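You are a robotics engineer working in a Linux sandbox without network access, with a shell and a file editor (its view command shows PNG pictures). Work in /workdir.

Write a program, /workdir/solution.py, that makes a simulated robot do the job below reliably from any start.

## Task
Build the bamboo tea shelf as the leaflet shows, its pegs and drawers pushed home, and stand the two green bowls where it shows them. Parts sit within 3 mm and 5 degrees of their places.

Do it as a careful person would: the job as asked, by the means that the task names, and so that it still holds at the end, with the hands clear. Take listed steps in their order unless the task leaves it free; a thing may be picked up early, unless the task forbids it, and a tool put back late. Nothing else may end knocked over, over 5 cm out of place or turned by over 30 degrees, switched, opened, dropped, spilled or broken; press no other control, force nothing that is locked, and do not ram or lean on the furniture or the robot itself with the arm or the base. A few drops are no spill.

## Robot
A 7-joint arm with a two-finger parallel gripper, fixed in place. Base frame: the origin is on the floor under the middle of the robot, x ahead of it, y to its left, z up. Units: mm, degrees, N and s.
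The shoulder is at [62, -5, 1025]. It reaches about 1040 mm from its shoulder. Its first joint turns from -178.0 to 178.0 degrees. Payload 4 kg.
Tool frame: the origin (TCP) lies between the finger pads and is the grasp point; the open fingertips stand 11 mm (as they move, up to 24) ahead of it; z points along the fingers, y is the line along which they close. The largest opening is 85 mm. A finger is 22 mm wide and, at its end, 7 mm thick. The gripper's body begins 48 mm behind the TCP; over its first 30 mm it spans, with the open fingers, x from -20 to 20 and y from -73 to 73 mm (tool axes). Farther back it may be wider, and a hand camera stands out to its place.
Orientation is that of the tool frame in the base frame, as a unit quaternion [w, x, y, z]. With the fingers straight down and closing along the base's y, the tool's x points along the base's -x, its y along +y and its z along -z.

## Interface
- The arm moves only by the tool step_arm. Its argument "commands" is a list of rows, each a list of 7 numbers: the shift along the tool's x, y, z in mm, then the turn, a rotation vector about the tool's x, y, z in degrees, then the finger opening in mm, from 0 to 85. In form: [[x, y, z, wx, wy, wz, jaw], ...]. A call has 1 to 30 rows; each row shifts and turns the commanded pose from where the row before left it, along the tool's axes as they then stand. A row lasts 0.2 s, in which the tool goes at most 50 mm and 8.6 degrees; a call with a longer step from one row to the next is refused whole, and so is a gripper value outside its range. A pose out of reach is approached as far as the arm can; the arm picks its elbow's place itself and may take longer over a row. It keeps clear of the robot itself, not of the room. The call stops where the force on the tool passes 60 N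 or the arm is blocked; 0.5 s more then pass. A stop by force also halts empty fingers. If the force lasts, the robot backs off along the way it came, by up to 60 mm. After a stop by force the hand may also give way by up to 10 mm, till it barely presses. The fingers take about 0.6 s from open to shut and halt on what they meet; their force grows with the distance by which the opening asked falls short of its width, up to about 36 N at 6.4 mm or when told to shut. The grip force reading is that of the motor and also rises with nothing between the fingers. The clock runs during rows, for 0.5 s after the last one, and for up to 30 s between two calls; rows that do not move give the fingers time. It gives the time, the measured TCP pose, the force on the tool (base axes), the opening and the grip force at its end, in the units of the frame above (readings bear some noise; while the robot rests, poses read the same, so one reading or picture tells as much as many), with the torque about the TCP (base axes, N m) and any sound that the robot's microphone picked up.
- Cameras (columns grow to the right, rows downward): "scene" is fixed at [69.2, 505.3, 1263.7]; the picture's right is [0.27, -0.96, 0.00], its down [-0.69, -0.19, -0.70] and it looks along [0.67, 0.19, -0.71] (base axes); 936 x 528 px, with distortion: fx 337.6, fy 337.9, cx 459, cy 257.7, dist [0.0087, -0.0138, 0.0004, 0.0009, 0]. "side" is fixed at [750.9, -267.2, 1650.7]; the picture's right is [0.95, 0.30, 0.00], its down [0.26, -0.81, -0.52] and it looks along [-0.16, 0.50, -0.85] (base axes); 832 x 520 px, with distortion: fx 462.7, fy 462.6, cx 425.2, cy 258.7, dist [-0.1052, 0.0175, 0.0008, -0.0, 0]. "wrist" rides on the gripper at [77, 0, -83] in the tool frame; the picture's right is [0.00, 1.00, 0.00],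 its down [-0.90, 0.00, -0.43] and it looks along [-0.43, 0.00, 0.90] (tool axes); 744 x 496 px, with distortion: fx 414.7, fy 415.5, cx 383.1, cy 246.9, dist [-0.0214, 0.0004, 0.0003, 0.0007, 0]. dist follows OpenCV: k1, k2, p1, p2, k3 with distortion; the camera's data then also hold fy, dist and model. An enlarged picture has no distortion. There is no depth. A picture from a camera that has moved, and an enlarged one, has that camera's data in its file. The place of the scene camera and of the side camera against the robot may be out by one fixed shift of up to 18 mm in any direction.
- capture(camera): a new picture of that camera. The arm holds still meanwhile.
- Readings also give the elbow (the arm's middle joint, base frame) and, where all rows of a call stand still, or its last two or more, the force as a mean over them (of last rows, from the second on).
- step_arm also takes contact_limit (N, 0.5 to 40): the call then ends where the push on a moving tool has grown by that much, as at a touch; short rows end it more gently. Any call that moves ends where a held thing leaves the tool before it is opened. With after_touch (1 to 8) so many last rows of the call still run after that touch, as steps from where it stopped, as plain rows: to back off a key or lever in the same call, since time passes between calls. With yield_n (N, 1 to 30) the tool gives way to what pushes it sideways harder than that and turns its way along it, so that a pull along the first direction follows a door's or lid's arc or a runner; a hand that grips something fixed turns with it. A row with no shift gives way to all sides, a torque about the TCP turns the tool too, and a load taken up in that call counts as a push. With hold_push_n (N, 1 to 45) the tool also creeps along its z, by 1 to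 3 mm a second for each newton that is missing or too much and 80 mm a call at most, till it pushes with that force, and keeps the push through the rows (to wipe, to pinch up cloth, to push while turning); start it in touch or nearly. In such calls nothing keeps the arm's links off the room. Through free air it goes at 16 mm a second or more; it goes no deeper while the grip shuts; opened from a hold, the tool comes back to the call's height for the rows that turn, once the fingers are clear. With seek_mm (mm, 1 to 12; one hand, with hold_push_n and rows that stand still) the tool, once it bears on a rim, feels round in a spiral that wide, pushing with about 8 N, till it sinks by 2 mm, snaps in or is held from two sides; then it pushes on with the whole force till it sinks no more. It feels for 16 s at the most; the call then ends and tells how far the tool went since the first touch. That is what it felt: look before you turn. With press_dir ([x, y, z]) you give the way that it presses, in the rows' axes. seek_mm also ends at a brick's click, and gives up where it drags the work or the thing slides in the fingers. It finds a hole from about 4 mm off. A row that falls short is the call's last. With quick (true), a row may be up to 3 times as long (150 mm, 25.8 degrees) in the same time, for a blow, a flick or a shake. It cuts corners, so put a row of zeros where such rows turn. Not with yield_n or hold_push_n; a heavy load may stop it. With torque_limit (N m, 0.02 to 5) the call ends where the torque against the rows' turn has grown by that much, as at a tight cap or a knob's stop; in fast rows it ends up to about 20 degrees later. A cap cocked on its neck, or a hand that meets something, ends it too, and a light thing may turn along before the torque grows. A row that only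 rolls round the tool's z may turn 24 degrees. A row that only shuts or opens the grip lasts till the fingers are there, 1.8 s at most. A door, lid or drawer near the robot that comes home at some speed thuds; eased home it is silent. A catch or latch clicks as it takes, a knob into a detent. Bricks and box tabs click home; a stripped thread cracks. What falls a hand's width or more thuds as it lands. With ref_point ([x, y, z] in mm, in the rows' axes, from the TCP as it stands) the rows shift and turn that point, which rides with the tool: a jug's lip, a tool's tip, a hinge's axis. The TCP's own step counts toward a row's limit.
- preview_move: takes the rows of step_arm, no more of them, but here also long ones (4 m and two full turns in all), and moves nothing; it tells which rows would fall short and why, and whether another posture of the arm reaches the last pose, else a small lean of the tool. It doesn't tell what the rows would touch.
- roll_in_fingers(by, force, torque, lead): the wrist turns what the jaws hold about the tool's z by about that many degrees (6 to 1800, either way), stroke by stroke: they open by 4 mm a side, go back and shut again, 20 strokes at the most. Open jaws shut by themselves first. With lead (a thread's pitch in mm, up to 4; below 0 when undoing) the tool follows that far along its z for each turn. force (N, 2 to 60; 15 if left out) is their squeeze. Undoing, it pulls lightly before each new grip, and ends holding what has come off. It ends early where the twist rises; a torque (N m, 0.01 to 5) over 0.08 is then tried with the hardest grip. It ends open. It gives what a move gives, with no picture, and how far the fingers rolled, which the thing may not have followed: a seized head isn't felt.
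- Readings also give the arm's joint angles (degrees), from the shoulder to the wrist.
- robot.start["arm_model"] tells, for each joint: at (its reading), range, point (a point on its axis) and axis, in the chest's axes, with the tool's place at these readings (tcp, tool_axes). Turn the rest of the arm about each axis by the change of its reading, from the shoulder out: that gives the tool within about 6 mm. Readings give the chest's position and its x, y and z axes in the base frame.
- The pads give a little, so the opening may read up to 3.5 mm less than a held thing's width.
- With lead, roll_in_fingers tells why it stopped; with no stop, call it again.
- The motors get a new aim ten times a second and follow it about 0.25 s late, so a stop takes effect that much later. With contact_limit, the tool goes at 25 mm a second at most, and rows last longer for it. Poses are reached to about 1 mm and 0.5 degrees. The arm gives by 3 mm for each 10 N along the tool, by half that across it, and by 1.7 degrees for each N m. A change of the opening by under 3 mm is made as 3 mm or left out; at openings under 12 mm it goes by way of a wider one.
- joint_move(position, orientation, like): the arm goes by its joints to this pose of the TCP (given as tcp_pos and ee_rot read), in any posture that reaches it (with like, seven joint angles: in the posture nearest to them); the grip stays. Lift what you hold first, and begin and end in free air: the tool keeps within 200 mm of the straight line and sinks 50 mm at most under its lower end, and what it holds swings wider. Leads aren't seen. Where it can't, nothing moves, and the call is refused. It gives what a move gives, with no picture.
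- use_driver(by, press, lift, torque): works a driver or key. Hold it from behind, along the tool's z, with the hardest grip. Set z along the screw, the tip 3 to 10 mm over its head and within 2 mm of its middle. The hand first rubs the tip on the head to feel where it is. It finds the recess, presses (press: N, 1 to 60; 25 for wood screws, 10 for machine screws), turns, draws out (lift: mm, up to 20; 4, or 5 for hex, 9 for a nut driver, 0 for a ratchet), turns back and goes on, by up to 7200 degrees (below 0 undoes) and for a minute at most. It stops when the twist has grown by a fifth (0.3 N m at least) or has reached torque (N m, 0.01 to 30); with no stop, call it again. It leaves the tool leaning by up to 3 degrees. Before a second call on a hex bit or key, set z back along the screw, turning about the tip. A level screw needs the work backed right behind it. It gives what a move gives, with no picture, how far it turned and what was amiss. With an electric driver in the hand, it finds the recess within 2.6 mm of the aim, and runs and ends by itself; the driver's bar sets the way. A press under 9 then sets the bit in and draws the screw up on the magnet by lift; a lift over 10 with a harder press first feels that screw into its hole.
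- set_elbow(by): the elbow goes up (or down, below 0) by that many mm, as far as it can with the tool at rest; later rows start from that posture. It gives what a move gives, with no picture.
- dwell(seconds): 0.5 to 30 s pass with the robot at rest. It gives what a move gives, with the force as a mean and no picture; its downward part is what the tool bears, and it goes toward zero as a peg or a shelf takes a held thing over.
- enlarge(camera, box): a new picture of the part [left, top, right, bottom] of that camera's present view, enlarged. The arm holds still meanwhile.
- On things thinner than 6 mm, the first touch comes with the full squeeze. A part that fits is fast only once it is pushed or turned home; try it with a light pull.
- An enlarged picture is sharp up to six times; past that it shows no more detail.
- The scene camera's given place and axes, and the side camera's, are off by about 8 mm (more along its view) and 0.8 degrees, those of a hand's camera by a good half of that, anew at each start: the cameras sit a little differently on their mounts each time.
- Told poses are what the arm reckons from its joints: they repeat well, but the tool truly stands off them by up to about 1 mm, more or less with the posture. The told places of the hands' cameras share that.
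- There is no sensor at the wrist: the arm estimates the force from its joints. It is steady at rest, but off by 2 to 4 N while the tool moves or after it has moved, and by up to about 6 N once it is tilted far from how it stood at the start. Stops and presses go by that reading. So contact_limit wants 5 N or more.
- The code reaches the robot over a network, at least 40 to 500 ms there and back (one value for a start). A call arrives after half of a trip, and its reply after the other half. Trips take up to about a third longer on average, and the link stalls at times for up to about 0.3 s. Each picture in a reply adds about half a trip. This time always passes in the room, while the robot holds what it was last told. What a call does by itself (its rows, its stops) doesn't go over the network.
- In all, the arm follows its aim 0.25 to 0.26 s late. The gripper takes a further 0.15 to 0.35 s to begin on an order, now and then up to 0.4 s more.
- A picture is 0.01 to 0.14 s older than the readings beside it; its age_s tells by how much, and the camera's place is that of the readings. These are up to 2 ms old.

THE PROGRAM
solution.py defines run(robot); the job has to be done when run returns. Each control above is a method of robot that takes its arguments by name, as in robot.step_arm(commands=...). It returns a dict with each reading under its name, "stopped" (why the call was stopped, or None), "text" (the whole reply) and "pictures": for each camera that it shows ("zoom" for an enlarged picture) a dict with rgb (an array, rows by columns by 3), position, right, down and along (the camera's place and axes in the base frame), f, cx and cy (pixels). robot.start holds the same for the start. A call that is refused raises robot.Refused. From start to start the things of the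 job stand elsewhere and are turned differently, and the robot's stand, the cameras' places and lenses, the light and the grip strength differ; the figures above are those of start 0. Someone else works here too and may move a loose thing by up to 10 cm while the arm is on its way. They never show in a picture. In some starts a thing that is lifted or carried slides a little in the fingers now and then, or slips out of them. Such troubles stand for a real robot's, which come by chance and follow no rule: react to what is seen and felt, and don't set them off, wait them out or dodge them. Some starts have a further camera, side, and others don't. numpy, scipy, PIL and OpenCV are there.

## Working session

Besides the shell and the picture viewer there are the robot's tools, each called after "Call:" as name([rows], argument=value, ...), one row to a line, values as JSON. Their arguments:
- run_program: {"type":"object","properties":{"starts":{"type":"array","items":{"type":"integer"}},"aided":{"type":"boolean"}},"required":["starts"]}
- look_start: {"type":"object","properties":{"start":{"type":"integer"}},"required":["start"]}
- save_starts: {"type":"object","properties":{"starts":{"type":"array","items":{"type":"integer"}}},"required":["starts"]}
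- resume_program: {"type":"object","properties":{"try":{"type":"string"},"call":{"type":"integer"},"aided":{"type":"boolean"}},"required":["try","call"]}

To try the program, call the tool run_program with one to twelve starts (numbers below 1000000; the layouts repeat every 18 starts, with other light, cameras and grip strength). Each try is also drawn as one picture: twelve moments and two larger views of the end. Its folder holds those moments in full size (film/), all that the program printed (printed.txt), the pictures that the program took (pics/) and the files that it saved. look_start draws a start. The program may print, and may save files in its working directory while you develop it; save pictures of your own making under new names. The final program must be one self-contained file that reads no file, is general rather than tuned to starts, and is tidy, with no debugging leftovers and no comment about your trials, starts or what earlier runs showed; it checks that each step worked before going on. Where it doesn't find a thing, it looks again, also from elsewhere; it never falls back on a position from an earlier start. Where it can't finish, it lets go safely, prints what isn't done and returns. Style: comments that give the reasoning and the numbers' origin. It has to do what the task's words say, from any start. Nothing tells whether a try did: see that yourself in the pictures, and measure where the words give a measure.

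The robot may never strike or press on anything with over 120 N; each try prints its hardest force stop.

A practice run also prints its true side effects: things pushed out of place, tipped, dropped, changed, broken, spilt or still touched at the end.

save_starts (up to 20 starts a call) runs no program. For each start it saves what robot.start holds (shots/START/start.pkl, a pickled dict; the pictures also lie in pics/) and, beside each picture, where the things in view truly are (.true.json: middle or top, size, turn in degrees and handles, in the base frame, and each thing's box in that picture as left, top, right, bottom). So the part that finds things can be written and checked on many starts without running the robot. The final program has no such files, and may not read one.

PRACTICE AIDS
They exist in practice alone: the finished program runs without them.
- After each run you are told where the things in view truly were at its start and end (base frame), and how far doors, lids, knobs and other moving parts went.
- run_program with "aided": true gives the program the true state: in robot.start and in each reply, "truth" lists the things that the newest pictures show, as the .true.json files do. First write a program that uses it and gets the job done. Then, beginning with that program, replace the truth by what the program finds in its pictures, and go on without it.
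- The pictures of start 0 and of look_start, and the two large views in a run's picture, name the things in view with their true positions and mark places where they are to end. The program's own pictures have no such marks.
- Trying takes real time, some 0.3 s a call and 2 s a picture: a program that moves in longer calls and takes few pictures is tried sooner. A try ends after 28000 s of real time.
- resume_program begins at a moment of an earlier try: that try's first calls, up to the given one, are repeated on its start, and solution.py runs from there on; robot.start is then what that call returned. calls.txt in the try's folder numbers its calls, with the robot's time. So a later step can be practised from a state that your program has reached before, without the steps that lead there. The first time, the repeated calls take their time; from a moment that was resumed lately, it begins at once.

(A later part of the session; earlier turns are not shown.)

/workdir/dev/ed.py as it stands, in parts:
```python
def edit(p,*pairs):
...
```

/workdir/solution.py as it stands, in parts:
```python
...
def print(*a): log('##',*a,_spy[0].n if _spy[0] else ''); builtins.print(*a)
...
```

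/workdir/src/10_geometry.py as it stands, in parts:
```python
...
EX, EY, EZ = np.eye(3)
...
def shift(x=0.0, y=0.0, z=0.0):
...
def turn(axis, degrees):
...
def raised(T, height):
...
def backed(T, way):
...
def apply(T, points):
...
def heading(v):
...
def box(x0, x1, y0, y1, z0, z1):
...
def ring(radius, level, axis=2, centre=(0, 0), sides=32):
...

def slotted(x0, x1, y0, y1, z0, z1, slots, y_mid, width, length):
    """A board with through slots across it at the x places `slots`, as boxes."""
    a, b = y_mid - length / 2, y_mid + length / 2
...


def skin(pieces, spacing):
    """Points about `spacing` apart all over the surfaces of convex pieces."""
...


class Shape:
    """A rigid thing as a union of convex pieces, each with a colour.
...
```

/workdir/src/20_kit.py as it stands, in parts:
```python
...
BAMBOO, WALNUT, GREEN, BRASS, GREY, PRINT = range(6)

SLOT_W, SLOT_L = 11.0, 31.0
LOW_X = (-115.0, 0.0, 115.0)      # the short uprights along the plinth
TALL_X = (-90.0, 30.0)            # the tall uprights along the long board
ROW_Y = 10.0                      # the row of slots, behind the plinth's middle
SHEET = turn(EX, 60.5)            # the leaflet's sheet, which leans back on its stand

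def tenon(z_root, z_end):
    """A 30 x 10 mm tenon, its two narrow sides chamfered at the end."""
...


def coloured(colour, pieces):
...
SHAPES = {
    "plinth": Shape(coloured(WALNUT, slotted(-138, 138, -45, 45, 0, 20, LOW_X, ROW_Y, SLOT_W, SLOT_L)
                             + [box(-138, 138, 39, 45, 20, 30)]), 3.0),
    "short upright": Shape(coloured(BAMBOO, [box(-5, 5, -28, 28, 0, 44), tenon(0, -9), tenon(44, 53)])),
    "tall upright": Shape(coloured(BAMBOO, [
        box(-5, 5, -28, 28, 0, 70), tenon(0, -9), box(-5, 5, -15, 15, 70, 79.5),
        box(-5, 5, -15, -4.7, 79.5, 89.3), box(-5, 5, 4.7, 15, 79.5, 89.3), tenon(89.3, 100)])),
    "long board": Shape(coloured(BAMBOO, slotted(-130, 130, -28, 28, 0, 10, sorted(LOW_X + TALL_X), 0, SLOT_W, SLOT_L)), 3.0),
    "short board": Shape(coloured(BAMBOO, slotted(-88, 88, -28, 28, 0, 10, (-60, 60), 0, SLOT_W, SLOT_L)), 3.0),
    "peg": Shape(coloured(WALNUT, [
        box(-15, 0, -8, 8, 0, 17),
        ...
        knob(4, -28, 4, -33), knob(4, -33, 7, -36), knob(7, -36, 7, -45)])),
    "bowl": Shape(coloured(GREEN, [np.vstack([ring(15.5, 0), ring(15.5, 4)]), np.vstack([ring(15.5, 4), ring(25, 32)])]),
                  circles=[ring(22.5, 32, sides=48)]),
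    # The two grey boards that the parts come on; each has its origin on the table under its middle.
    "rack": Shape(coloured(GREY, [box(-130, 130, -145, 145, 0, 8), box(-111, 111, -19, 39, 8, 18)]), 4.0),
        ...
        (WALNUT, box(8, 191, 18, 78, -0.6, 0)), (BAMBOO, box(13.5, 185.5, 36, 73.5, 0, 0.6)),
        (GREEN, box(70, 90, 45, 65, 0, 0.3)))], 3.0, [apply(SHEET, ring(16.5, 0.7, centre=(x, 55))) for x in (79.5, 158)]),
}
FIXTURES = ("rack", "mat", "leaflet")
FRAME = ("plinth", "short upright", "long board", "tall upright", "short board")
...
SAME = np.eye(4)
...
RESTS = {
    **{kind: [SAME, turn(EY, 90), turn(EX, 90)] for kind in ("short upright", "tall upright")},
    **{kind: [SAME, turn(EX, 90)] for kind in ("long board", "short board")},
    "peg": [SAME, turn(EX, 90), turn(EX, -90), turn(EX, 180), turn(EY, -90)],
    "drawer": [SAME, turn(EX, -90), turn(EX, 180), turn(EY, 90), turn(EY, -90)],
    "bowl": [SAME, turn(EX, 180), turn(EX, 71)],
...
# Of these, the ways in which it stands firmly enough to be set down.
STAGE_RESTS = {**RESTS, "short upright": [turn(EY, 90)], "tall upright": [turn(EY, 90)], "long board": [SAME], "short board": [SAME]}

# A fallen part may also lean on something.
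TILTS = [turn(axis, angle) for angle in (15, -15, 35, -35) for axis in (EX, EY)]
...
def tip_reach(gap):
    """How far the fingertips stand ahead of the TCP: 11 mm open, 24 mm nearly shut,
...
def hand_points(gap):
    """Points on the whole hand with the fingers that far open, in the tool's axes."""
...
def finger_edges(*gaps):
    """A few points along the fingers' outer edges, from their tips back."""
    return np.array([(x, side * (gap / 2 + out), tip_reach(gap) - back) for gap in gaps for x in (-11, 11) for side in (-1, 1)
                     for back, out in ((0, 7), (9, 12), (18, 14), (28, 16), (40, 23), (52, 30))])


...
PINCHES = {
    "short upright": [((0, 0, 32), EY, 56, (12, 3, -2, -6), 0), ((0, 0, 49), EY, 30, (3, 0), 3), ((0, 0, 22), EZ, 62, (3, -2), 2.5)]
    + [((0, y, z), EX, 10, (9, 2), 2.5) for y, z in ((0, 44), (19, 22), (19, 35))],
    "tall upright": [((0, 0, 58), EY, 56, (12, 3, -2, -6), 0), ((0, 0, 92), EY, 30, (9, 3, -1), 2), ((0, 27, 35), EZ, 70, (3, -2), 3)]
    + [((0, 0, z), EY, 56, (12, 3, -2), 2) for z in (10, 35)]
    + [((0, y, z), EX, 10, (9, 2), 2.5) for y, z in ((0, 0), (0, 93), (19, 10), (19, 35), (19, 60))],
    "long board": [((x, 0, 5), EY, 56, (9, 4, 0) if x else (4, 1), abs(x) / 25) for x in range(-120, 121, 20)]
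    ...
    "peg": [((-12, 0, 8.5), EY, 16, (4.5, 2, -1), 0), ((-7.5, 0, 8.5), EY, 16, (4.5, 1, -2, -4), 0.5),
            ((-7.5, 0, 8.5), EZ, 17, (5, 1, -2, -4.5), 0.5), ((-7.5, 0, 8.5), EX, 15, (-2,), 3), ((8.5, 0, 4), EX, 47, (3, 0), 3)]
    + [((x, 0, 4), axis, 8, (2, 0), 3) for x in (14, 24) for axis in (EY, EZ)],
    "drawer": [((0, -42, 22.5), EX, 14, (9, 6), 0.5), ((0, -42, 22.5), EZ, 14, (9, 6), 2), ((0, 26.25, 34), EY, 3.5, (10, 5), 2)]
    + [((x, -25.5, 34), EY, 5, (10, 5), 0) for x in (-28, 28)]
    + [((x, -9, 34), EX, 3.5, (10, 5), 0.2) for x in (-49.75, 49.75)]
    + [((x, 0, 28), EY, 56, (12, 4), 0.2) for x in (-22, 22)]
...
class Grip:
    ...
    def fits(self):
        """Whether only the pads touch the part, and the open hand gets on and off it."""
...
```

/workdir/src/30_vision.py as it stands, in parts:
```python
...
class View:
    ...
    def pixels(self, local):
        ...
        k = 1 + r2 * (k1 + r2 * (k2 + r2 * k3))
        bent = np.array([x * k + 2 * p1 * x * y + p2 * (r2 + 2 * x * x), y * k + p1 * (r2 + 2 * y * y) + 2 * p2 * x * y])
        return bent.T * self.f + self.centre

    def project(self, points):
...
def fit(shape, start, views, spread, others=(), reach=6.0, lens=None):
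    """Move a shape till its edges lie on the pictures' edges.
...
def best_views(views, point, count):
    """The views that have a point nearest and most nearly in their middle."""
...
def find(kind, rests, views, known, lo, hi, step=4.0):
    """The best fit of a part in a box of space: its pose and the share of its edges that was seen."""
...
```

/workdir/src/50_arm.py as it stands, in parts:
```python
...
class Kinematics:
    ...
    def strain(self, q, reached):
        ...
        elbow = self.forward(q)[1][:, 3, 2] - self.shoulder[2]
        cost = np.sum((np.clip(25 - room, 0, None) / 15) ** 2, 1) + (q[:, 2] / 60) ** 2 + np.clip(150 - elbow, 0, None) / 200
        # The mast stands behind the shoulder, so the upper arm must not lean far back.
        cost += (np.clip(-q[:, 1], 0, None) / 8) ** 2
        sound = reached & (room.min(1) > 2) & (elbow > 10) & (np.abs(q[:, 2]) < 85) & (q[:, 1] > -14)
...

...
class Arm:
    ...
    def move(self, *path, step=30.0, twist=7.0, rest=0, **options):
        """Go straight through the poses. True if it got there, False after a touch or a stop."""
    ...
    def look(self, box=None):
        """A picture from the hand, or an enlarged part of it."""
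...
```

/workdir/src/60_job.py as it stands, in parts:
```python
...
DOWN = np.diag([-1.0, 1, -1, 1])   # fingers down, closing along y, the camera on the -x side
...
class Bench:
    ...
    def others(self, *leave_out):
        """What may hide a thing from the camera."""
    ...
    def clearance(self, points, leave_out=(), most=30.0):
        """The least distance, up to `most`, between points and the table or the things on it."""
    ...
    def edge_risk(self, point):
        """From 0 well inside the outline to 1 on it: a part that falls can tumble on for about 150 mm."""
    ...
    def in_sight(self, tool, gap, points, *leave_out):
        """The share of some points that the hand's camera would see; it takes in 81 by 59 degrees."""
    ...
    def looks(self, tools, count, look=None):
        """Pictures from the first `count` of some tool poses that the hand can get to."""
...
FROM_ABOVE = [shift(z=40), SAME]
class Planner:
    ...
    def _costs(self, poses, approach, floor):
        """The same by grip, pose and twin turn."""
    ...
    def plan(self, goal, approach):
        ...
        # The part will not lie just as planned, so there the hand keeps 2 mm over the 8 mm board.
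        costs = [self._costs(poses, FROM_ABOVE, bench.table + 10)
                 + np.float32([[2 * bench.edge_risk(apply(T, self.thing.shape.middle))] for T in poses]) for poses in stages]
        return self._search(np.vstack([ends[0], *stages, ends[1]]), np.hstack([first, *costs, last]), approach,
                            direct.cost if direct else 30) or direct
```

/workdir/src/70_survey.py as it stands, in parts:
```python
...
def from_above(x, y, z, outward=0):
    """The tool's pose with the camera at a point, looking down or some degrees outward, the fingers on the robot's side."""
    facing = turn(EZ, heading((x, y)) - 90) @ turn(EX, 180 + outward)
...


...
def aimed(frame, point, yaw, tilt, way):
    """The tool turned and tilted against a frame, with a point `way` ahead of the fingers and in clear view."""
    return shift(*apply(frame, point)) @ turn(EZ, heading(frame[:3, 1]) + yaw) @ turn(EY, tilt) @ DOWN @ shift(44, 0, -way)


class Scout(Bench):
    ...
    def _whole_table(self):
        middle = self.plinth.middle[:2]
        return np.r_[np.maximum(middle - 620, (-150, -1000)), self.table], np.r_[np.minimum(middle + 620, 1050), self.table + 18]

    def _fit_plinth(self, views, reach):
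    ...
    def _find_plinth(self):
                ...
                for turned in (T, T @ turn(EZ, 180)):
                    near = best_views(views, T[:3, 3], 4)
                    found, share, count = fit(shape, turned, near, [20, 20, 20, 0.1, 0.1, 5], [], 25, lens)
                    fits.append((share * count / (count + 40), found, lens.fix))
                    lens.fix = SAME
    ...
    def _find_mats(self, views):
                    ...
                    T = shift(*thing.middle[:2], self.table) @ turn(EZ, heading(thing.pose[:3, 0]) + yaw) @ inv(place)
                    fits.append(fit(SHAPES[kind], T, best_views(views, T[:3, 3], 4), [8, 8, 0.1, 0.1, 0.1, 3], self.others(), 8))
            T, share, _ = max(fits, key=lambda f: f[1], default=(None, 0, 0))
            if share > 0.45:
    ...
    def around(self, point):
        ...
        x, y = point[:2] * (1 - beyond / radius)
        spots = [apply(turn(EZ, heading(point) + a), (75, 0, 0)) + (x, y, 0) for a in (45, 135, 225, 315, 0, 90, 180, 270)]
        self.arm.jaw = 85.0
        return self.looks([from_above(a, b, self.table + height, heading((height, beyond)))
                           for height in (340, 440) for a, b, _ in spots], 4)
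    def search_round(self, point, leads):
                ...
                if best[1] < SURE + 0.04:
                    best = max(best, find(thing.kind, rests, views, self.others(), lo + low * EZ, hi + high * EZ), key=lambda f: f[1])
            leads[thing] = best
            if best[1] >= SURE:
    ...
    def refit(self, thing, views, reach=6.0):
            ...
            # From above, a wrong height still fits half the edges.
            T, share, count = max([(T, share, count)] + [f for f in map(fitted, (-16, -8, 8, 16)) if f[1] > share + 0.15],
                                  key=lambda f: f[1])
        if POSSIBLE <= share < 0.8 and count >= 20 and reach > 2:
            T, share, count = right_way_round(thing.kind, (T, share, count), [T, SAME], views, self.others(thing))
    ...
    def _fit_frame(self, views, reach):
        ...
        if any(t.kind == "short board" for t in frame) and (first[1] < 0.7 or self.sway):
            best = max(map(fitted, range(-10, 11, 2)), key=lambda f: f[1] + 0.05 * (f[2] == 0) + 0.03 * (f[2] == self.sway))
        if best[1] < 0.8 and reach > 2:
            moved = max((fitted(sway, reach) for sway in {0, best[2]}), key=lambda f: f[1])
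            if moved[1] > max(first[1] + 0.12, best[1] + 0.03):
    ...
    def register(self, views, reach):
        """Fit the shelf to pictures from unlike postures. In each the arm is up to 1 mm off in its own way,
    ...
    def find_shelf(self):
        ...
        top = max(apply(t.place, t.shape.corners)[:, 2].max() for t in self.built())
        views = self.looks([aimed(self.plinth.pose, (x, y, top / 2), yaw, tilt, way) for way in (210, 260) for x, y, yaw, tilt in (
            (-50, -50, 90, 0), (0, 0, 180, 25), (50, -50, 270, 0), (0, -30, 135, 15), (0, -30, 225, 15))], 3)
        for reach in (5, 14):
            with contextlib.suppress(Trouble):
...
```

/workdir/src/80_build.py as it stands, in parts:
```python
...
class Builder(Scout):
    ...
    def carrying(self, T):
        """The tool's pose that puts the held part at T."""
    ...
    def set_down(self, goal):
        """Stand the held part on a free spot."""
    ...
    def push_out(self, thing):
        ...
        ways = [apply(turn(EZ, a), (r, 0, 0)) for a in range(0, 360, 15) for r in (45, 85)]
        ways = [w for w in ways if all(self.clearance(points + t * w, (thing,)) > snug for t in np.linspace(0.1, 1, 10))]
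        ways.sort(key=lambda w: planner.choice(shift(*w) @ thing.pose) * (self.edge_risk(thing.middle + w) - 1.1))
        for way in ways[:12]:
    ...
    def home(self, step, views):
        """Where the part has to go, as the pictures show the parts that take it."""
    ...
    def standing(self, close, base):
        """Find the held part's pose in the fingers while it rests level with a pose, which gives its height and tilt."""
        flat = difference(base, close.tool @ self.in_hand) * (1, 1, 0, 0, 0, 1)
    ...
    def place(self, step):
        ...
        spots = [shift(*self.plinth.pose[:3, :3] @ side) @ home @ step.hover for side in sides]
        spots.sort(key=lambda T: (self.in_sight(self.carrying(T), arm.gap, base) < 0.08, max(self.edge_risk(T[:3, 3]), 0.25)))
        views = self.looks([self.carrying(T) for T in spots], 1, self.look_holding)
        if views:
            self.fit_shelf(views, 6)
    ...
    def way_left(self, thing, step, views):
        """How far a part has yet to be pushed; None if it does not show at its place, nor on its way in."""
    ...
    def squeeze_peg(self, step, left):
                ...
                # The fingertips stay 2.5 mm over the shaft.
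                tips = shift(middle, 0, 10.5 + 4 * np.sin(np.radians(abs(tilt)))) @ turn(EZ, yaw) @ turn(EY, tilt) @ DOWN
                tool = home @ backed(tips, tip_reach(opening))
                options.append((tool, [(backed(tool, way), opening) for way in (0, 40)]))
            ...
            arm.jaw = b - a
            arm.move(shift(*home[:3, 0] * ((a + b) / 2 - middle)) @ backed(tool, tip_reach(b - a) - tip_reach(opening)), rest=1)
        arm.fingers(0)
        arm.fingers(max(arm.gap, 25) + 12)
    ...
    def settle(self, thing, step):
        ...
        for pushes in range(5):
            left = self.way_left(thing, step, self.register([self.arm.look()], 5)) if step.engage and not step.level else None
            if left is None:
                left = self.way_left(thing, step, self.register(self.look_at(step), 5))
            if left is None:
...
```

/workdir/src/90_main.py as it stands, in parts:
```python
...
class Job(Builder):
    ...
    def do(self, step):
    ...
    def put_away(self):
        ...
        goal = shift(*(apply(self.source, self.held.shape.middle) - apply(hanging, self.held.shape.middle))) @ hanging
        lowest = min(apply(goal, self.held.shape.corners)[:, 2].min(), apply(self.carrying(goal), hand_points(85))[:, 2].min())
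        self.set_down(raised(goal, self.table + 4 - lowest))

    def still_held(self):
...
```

```bash
cd /workdir; python3 - <<'E'
exec(open('/workdir/dev/ed.py').read())
edit('20_kit.py',
('''    "long board": Shape(coloured(BAMBOO, slotted(-130, 130, -28, 28, 0, 10, sorted(LOW_X + TALL_X), 0, SLOT_W, SLOT_L)), 3.0),
    "short board": Shape(coloured(BAMBOO, slotted(-88, 88, -28, 28, 0, 10, (-60, 60), 0, SLOT_W, SLOT_L)), 3.0),
''','''    "long board": Shape(coloured(BAMBOO, slotted(130, 28, 10, sorted(LOW_X + TALL_X), 0)), 3.0),
    "short board": Shape(coloured(BAMBOO, slotted(88, 28, 10, (-60, 60), 0)), 3.0),
'''),
('''    "plinth": Shape(coloured(WALNUT, slotted(-138, 138, -45, 45, 0, 20, LOW_X, ROW_Y, SLOT_W, SLOT_L)
                             + [box(-138, 138, 39, 45, 20, 30)]), 3.0),
''','''    "plinth": Shape(coloured(WALNUT, slotted(138, 45, 20, LOW_X, ROW_Y) + [box(-138, 138, 39, 45, 20, 30)]), 3.0),
'''),
('''SLOT_W, SLOT_L = 11.0, 31.0
''',''),
('''def tenon(z_root, z_end):''','''def slotted(x, y, thickness, slots, row):
    """A board that reaches x and y from its middle, with 11 x 31 mm through slots along a row, as boxes."""
    front, back = row - 15.5, row + 15.5
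    cuts = [-x] + [slot + side for slot in slots for side in (-5.5, 5.5)] + [x]
    return [box(-x, x, -y, front, 0, thickness), box(-x, x, back, y, 0, thickness)] + [
        box(lo, hi, front, back, 0, thickness) for lo, hi in zip(cuts[::2], cuts[1::2])]


def tenon(z_root, z_end):'''),
('''    "bowl": Shape(coloured(GREEN, [np.vstack([ring(15.5, 0), ring(15.5, 4)]), np.vstack([ring(15.5, 4), ring(25, 32)])]),
                  circles=[ring(22.5, 32, sides=48)]),
''','''    "bowl": Shape([(GREEN, np.vstack([ring(15.5, 0), ring(15.5, 4)])),
                   (GREEN, np.vstack([ring(15.5, 4), ring(25, 32)]))], circles=[ring(22.5, 32, sides=48)]),
'''),
('''        (GREEN, box(70, 90, 45, 65, 0, 0.3)))], 3.0, [apply(SHEET, ring(16.5, 0.7, centre=(x, 55))) for x in (79.5, 158)]),
''','''        (GREEN, box(70, 90, 45, 65, 0, 0.3)))],
        3.0, [apply(SHEET, ring(16.5, 0.7, centre=(x, 55))) for x in (79.5, 158)]),
'''),
('''STAGE_RESTS = {**RESTS, "short upright": [turn(EY, 90)], "tall upright": [turn(EY, 90)], "long board": [SAME], "short board": [SAME]}
''','''STAGE_RESTS = {**RESTS, "short upright": [turn(EY, 90)], "tall upright": [turn(EY, 90)],
               "long board": [SAME], "short board": [SAME]}
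'''),
('''    return np.array([(x, side * (gap / 2 + out), tip_reach(gap) - back) for gap in gaps for x in (-11, 11) for side in (-1, 1)
''','''    return np.array([(x, side * (gap / 2 + out), tip_reach(gap) - back)
                     for gap in gaps for x in (-11, 11) for side in (-1, 1)
'''),
('''(3, 0), 3), ((0, 0, 22), EZ, 62, (3, -2), 2.5)]
''','''(3, 0), 3),
                      ((0, 0, 22), EZ, 62, (3, -2), 2.5)]
'''),
('''(9, 3, -1), 2), ((0, 27, 35), EZ, 70, (3, -2), 3)]
''','''(9, 3, -1), 2),
                     ((0, 27, 35), EZ, 70, (3, -2), 3)]
'''),
('''(-2,), 3), ((8.5, 0, 4), EX, 47, (3, 0), 3)]
''','''(-2,), 3),
            ((8.5, 0, 4), EX, 47, (3, 0), 3)]
'''),
('''(9, 6), 2), ((0, 26.25, 34), EY, 3.5, (10, 5), 2)]
''','''(9, 6), 2),
               ((0, 26.25, 34), EY, 3.5, (10, 5), 2)]
'''))
s=open('/workdir/src/10_geometry.py').read(); a=s.index('def slotted'); b=s.index('def skin'); open('/workdir/src/10_geometry.py','w').write(s[:a]+s[b:])
edit('30_vision.py',('''        bent = np.array([x * k + 2 * p1 * x * y + p2 * (r2 + 2 * x * x), y * k + p1 * (r2 + 2 * y * y) + 2 * p2 * x * y])
''','''        bent = np.array([x * k + 2 * p1 * x * y + p2 * (r2 + 2 * x * x),
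                         y * k + p1 * (r2 + 2 * y * y) + 2 * p2 * x * y])
'''))
edit('50_arm.py',('''        cost = np.sum((np.clip(25 - room, 0, None) / 15) ** 2, 1) + (q[:, 2] / 60) ** 2 + np.clip(150 - elbow, 0, None) / 200
''','''        cost = np.sum((np.clip(25 - room, 0, None) / 15) ** 2, 1)
        cost += (q[:, 2] / 60) ** 2 + np.clip(150 - elbow, 0, None) / 200
'''))
edit('60_job.py',('''        costs = [self._costs(poses, FROM_ABOVE, bench.table + 10)
                 + np.float32([[2 * bench.edge_risk(apply(T, self.thing.shape.middle))] for T in poses]) for poses in stages]
''','''        costs = [self._costs(poses, FROM_ABOVE, bench.table + 10)
                 + np.float32([[2 * bench.edge_risk(apply(T, self.thing.shape.middle))] for T in poses])
                 for poses in stages]
'''))
edit('70_survey.py',
('''    """The tool's pose with the camera at a point, looking down or some degrees outward, the fingers on the robot's side."""''',
 '''    """The tool with the camera at a point, looking down or some degrees outward, the fingers on the robot's side."""'''),
('''    return shift(*apply(frame, point)) @ turn(EZ, heading(frame[:3, 1]) + yaw) @ turn(EY, tilt) @ DOWN @ shift(44, 0, -way)
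''','''    facing = turn(EZ, heading(frame[:3, 1]) + yaw) @ turn(EY, tilt) @ DOWN
    return shift(*apply(frame, point)) @ facing @ shift(44, 0, -way)
'''),
('''        middle = self.plinth.middle[:2]
        return np.r_[np.maximum(middle - 620, (-150, -1000)), self.table], np.r_[np.minimum(middle + 620, 1050), self.table + 18]
''','''        """The box that loose parts stand in: round the plinth as far as the arm reaches, up to the rack's top."""
        middle = self.plinth.middle[:2]
        lo, hi = np.maximum(middle - 620, (-150, -1000)), np.minimum(middle + 620, 1050)
        return np.r_[lo, self.table], np.r_[hi, self.table + 18]
'''),
('''                    fits.append(fit(SHAPES[kind], T, best_views(views, T[:3, 3], 4), [8, 8, 0.1, 0.1, 0.1, 3], self.others(), 8))
''','''                    near = best_views(views, T[:3, 3], 4)
                    fits.append(fit(SHAPES[kind], T, near, [8, 8, 0.1, 0.1, 0.1, 3], self.others(), 8))
'''),
('''        spots = [apply(turn(EZ, heading(point) + a), (75, 0, 0)) + (x, y, 0) for a in (45, 135, 225, 315, 0, 90, 180, 270)]
''','''        spots = [apply(turn(EZ, heading(point) + a), (75, 0, 0)) + (x, y, 0)
                 for a in (45, 135, 225, 315, 0, 90, 180, 270)]
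'''),
('''                    best = max(best, find(thing.kind, rests, views, self.others(), lo + low * EZ, hi + high * EZ), key=lambda f: f[1])
''','''                    found = find(thing.kind, rests, views, self.others(), lo + low * EZ, hi + high * EZ)
                    best = max(best, found, key=lambda f: f[1])
'''),
('''            T, share, count = max([(T, share, count)] + [f for f in map(fitted, (-16, -8, 8, 16)) if f[1] > share + 0.15],
                                  key=lambda f: f[1])
''','''            better = [f for f in map(fitted, (-16, -8, 8, 16)) if f[1] > share + 0.15]
            T, share, count = max(better, key=lambda f: f[1], default=(T, share, count))
'''),
('''            best = max(map(fitted, range(-10, 11, 2)), key=lambda f: f[1] + 0.05 * (f[2] == 0) + 0.03 * (f[2] == self.sway))
''','''            best = max(map(fitted, range(-10, 11, 2)),
                       key=lambda f: f[1] + 0.05 * (f[2] == 0) + 0.03 * (f[2] == self.sway))
'''),
('''        views = self.looks([aimed(self.plinth.pose, (x, y, top / 2), yaw, tilt, way) for way in (210, 260) for x, y, yaw, tilt in (
            (-50, -50, 90, 0), (0, 0, 180, 25), (50, -50, 270, 0), (0, -30, 135, 15), (0, -30, 225, 15))], 3)
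''','''        aims = ((-50, -50, 90, 0), (0, 0, 180, 25), (50, -50, 270, 0), (0, -30, 135, 15), (0, -30, 225, 15))
        views = self.looks([aimed(self.plinth.pose, (x, y, top / 2), yaw, tilt, way)
                            for way in (210, 260) for x, y, yaw, tilt in aims], 3)
'''))
edit('80_build.py',
('''        ways = [w for w in ways if all(self.clearance(points + t * w, (thing,)) > snug for t in np.linspace(0.1, 1, 10))]
''','''        ways = [w for w in ways if all(self.clearance(points + w * i / 10, (thing,)) > snug for i in range(1, 11))]
'''),
('''        """Find the held part's pose in the fingers while it rests level with a pose, which gives its height and tilt."""''',
 '''        """Find the held part's pose in the fingers while it rests level with a pose, which tells height and tilt."""'''),
('''        spots.sort(key=lambda T: (self.in_sight(self.carrying(T), arm.gap, base) < 0.08, max(self.edge_risk(T[:3, 3]), 0.25)))
''','''        spots.sort(key=lambda T: (self.in_sight(self.carrying(T), arm.gap, base) < 0.08,
                                  max(self.edge_risk(T[:3, 3]), 0.25)))
'''),
('''                tips = shift(middle, 0, 10.5 + 4 * np.sin(np.radians(abs(tilt)))) @ turn(EZ, yaw) @ turn(EY, tilt) @ DOWN
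''','''                height = 10.5 + 4 * np.sin(np.radians(abs(tilt)))
                tips = shift(middle, 0, height) @ turn(EZ, yaw) @ turn(EY, tilt) @ DOWN
'''),
('''            arm.move(shift(*home[:3, 0] * ((a + b) / 2 - middle)) @ backed(tool, tip_reach(b - a) - tip_reach(opening)), rest=1)
''','''            level = backed(tool, tip_reach(b - a) - tip_reach(opening))
            arm.move(shift(*home[:3, 0] * ((a + b) / 2 - middle)) @ level, rest=1)
'''),
('''            left = self.way_left(thing, step, self.register([self.arm.look()], 5)) if step.engage and not step.level else None
            if left is None:
''','''            left = None
            if step.kind in FRAME:
                # A joint leaves little doubt, so for these a picture from where the hand stands will mostly do.
                left = self.way_left(thing, step, self.register([self.arm.look()], 5))
            if left is None:
'''))
edit('90_main.py',('''        lowest = min(apply(goal, self.held.shape.corners)[:, 2].min(), apply(self.carrying(goal), hand_points(85))[:, 2].min())
        self.set_down(raised(goal, self.table + 4 - lowest))
''','''        points = np.vstack([apply(goal, self.held.shape.corners), apply(self.carrying(goal), hand_points(85))])
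        self.set_down(raised(goal, self.table + 4 - points[:, 2].min()))
'''))
E
awk 'length>120 {print FILENAME": "FNR": "length": "$0}' src/*.py; dev/build.sh
cat /tmp/src_036/*.py > /tmp/old.py; python3 - <<'E'
import sys,numpy as np,importlib.util
def load(p,n):
    s=importlib.util.spec_from_file_location(n,p); m=importlib.util.module_from_spec(s); s.loader.exec_module(m); return m
a,b=load('/tmp/old.py','a'),load('/workdir/solution.py','b')
for k in a.SHAPES:
    A,B=a.SHAPES[k],b.SHAPES[k]
    assert np.allclose(A.corners,B.corners) and A.colours==B.colours and (not hasattr(A,'points') or np.allclose(A.points,B.points)),k
assert repr(a.PINCHES)==repr(b.PINCHES)
assert [bool(s.engage and not s.level) for s in b.STEPS]==[s.kind in b.FRAME for s in b.STEPS]
print('same')
E
wc solution.py
```

```text
built
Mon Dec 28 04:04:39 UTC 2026
same
  2342  16319 124072 solution.py
```

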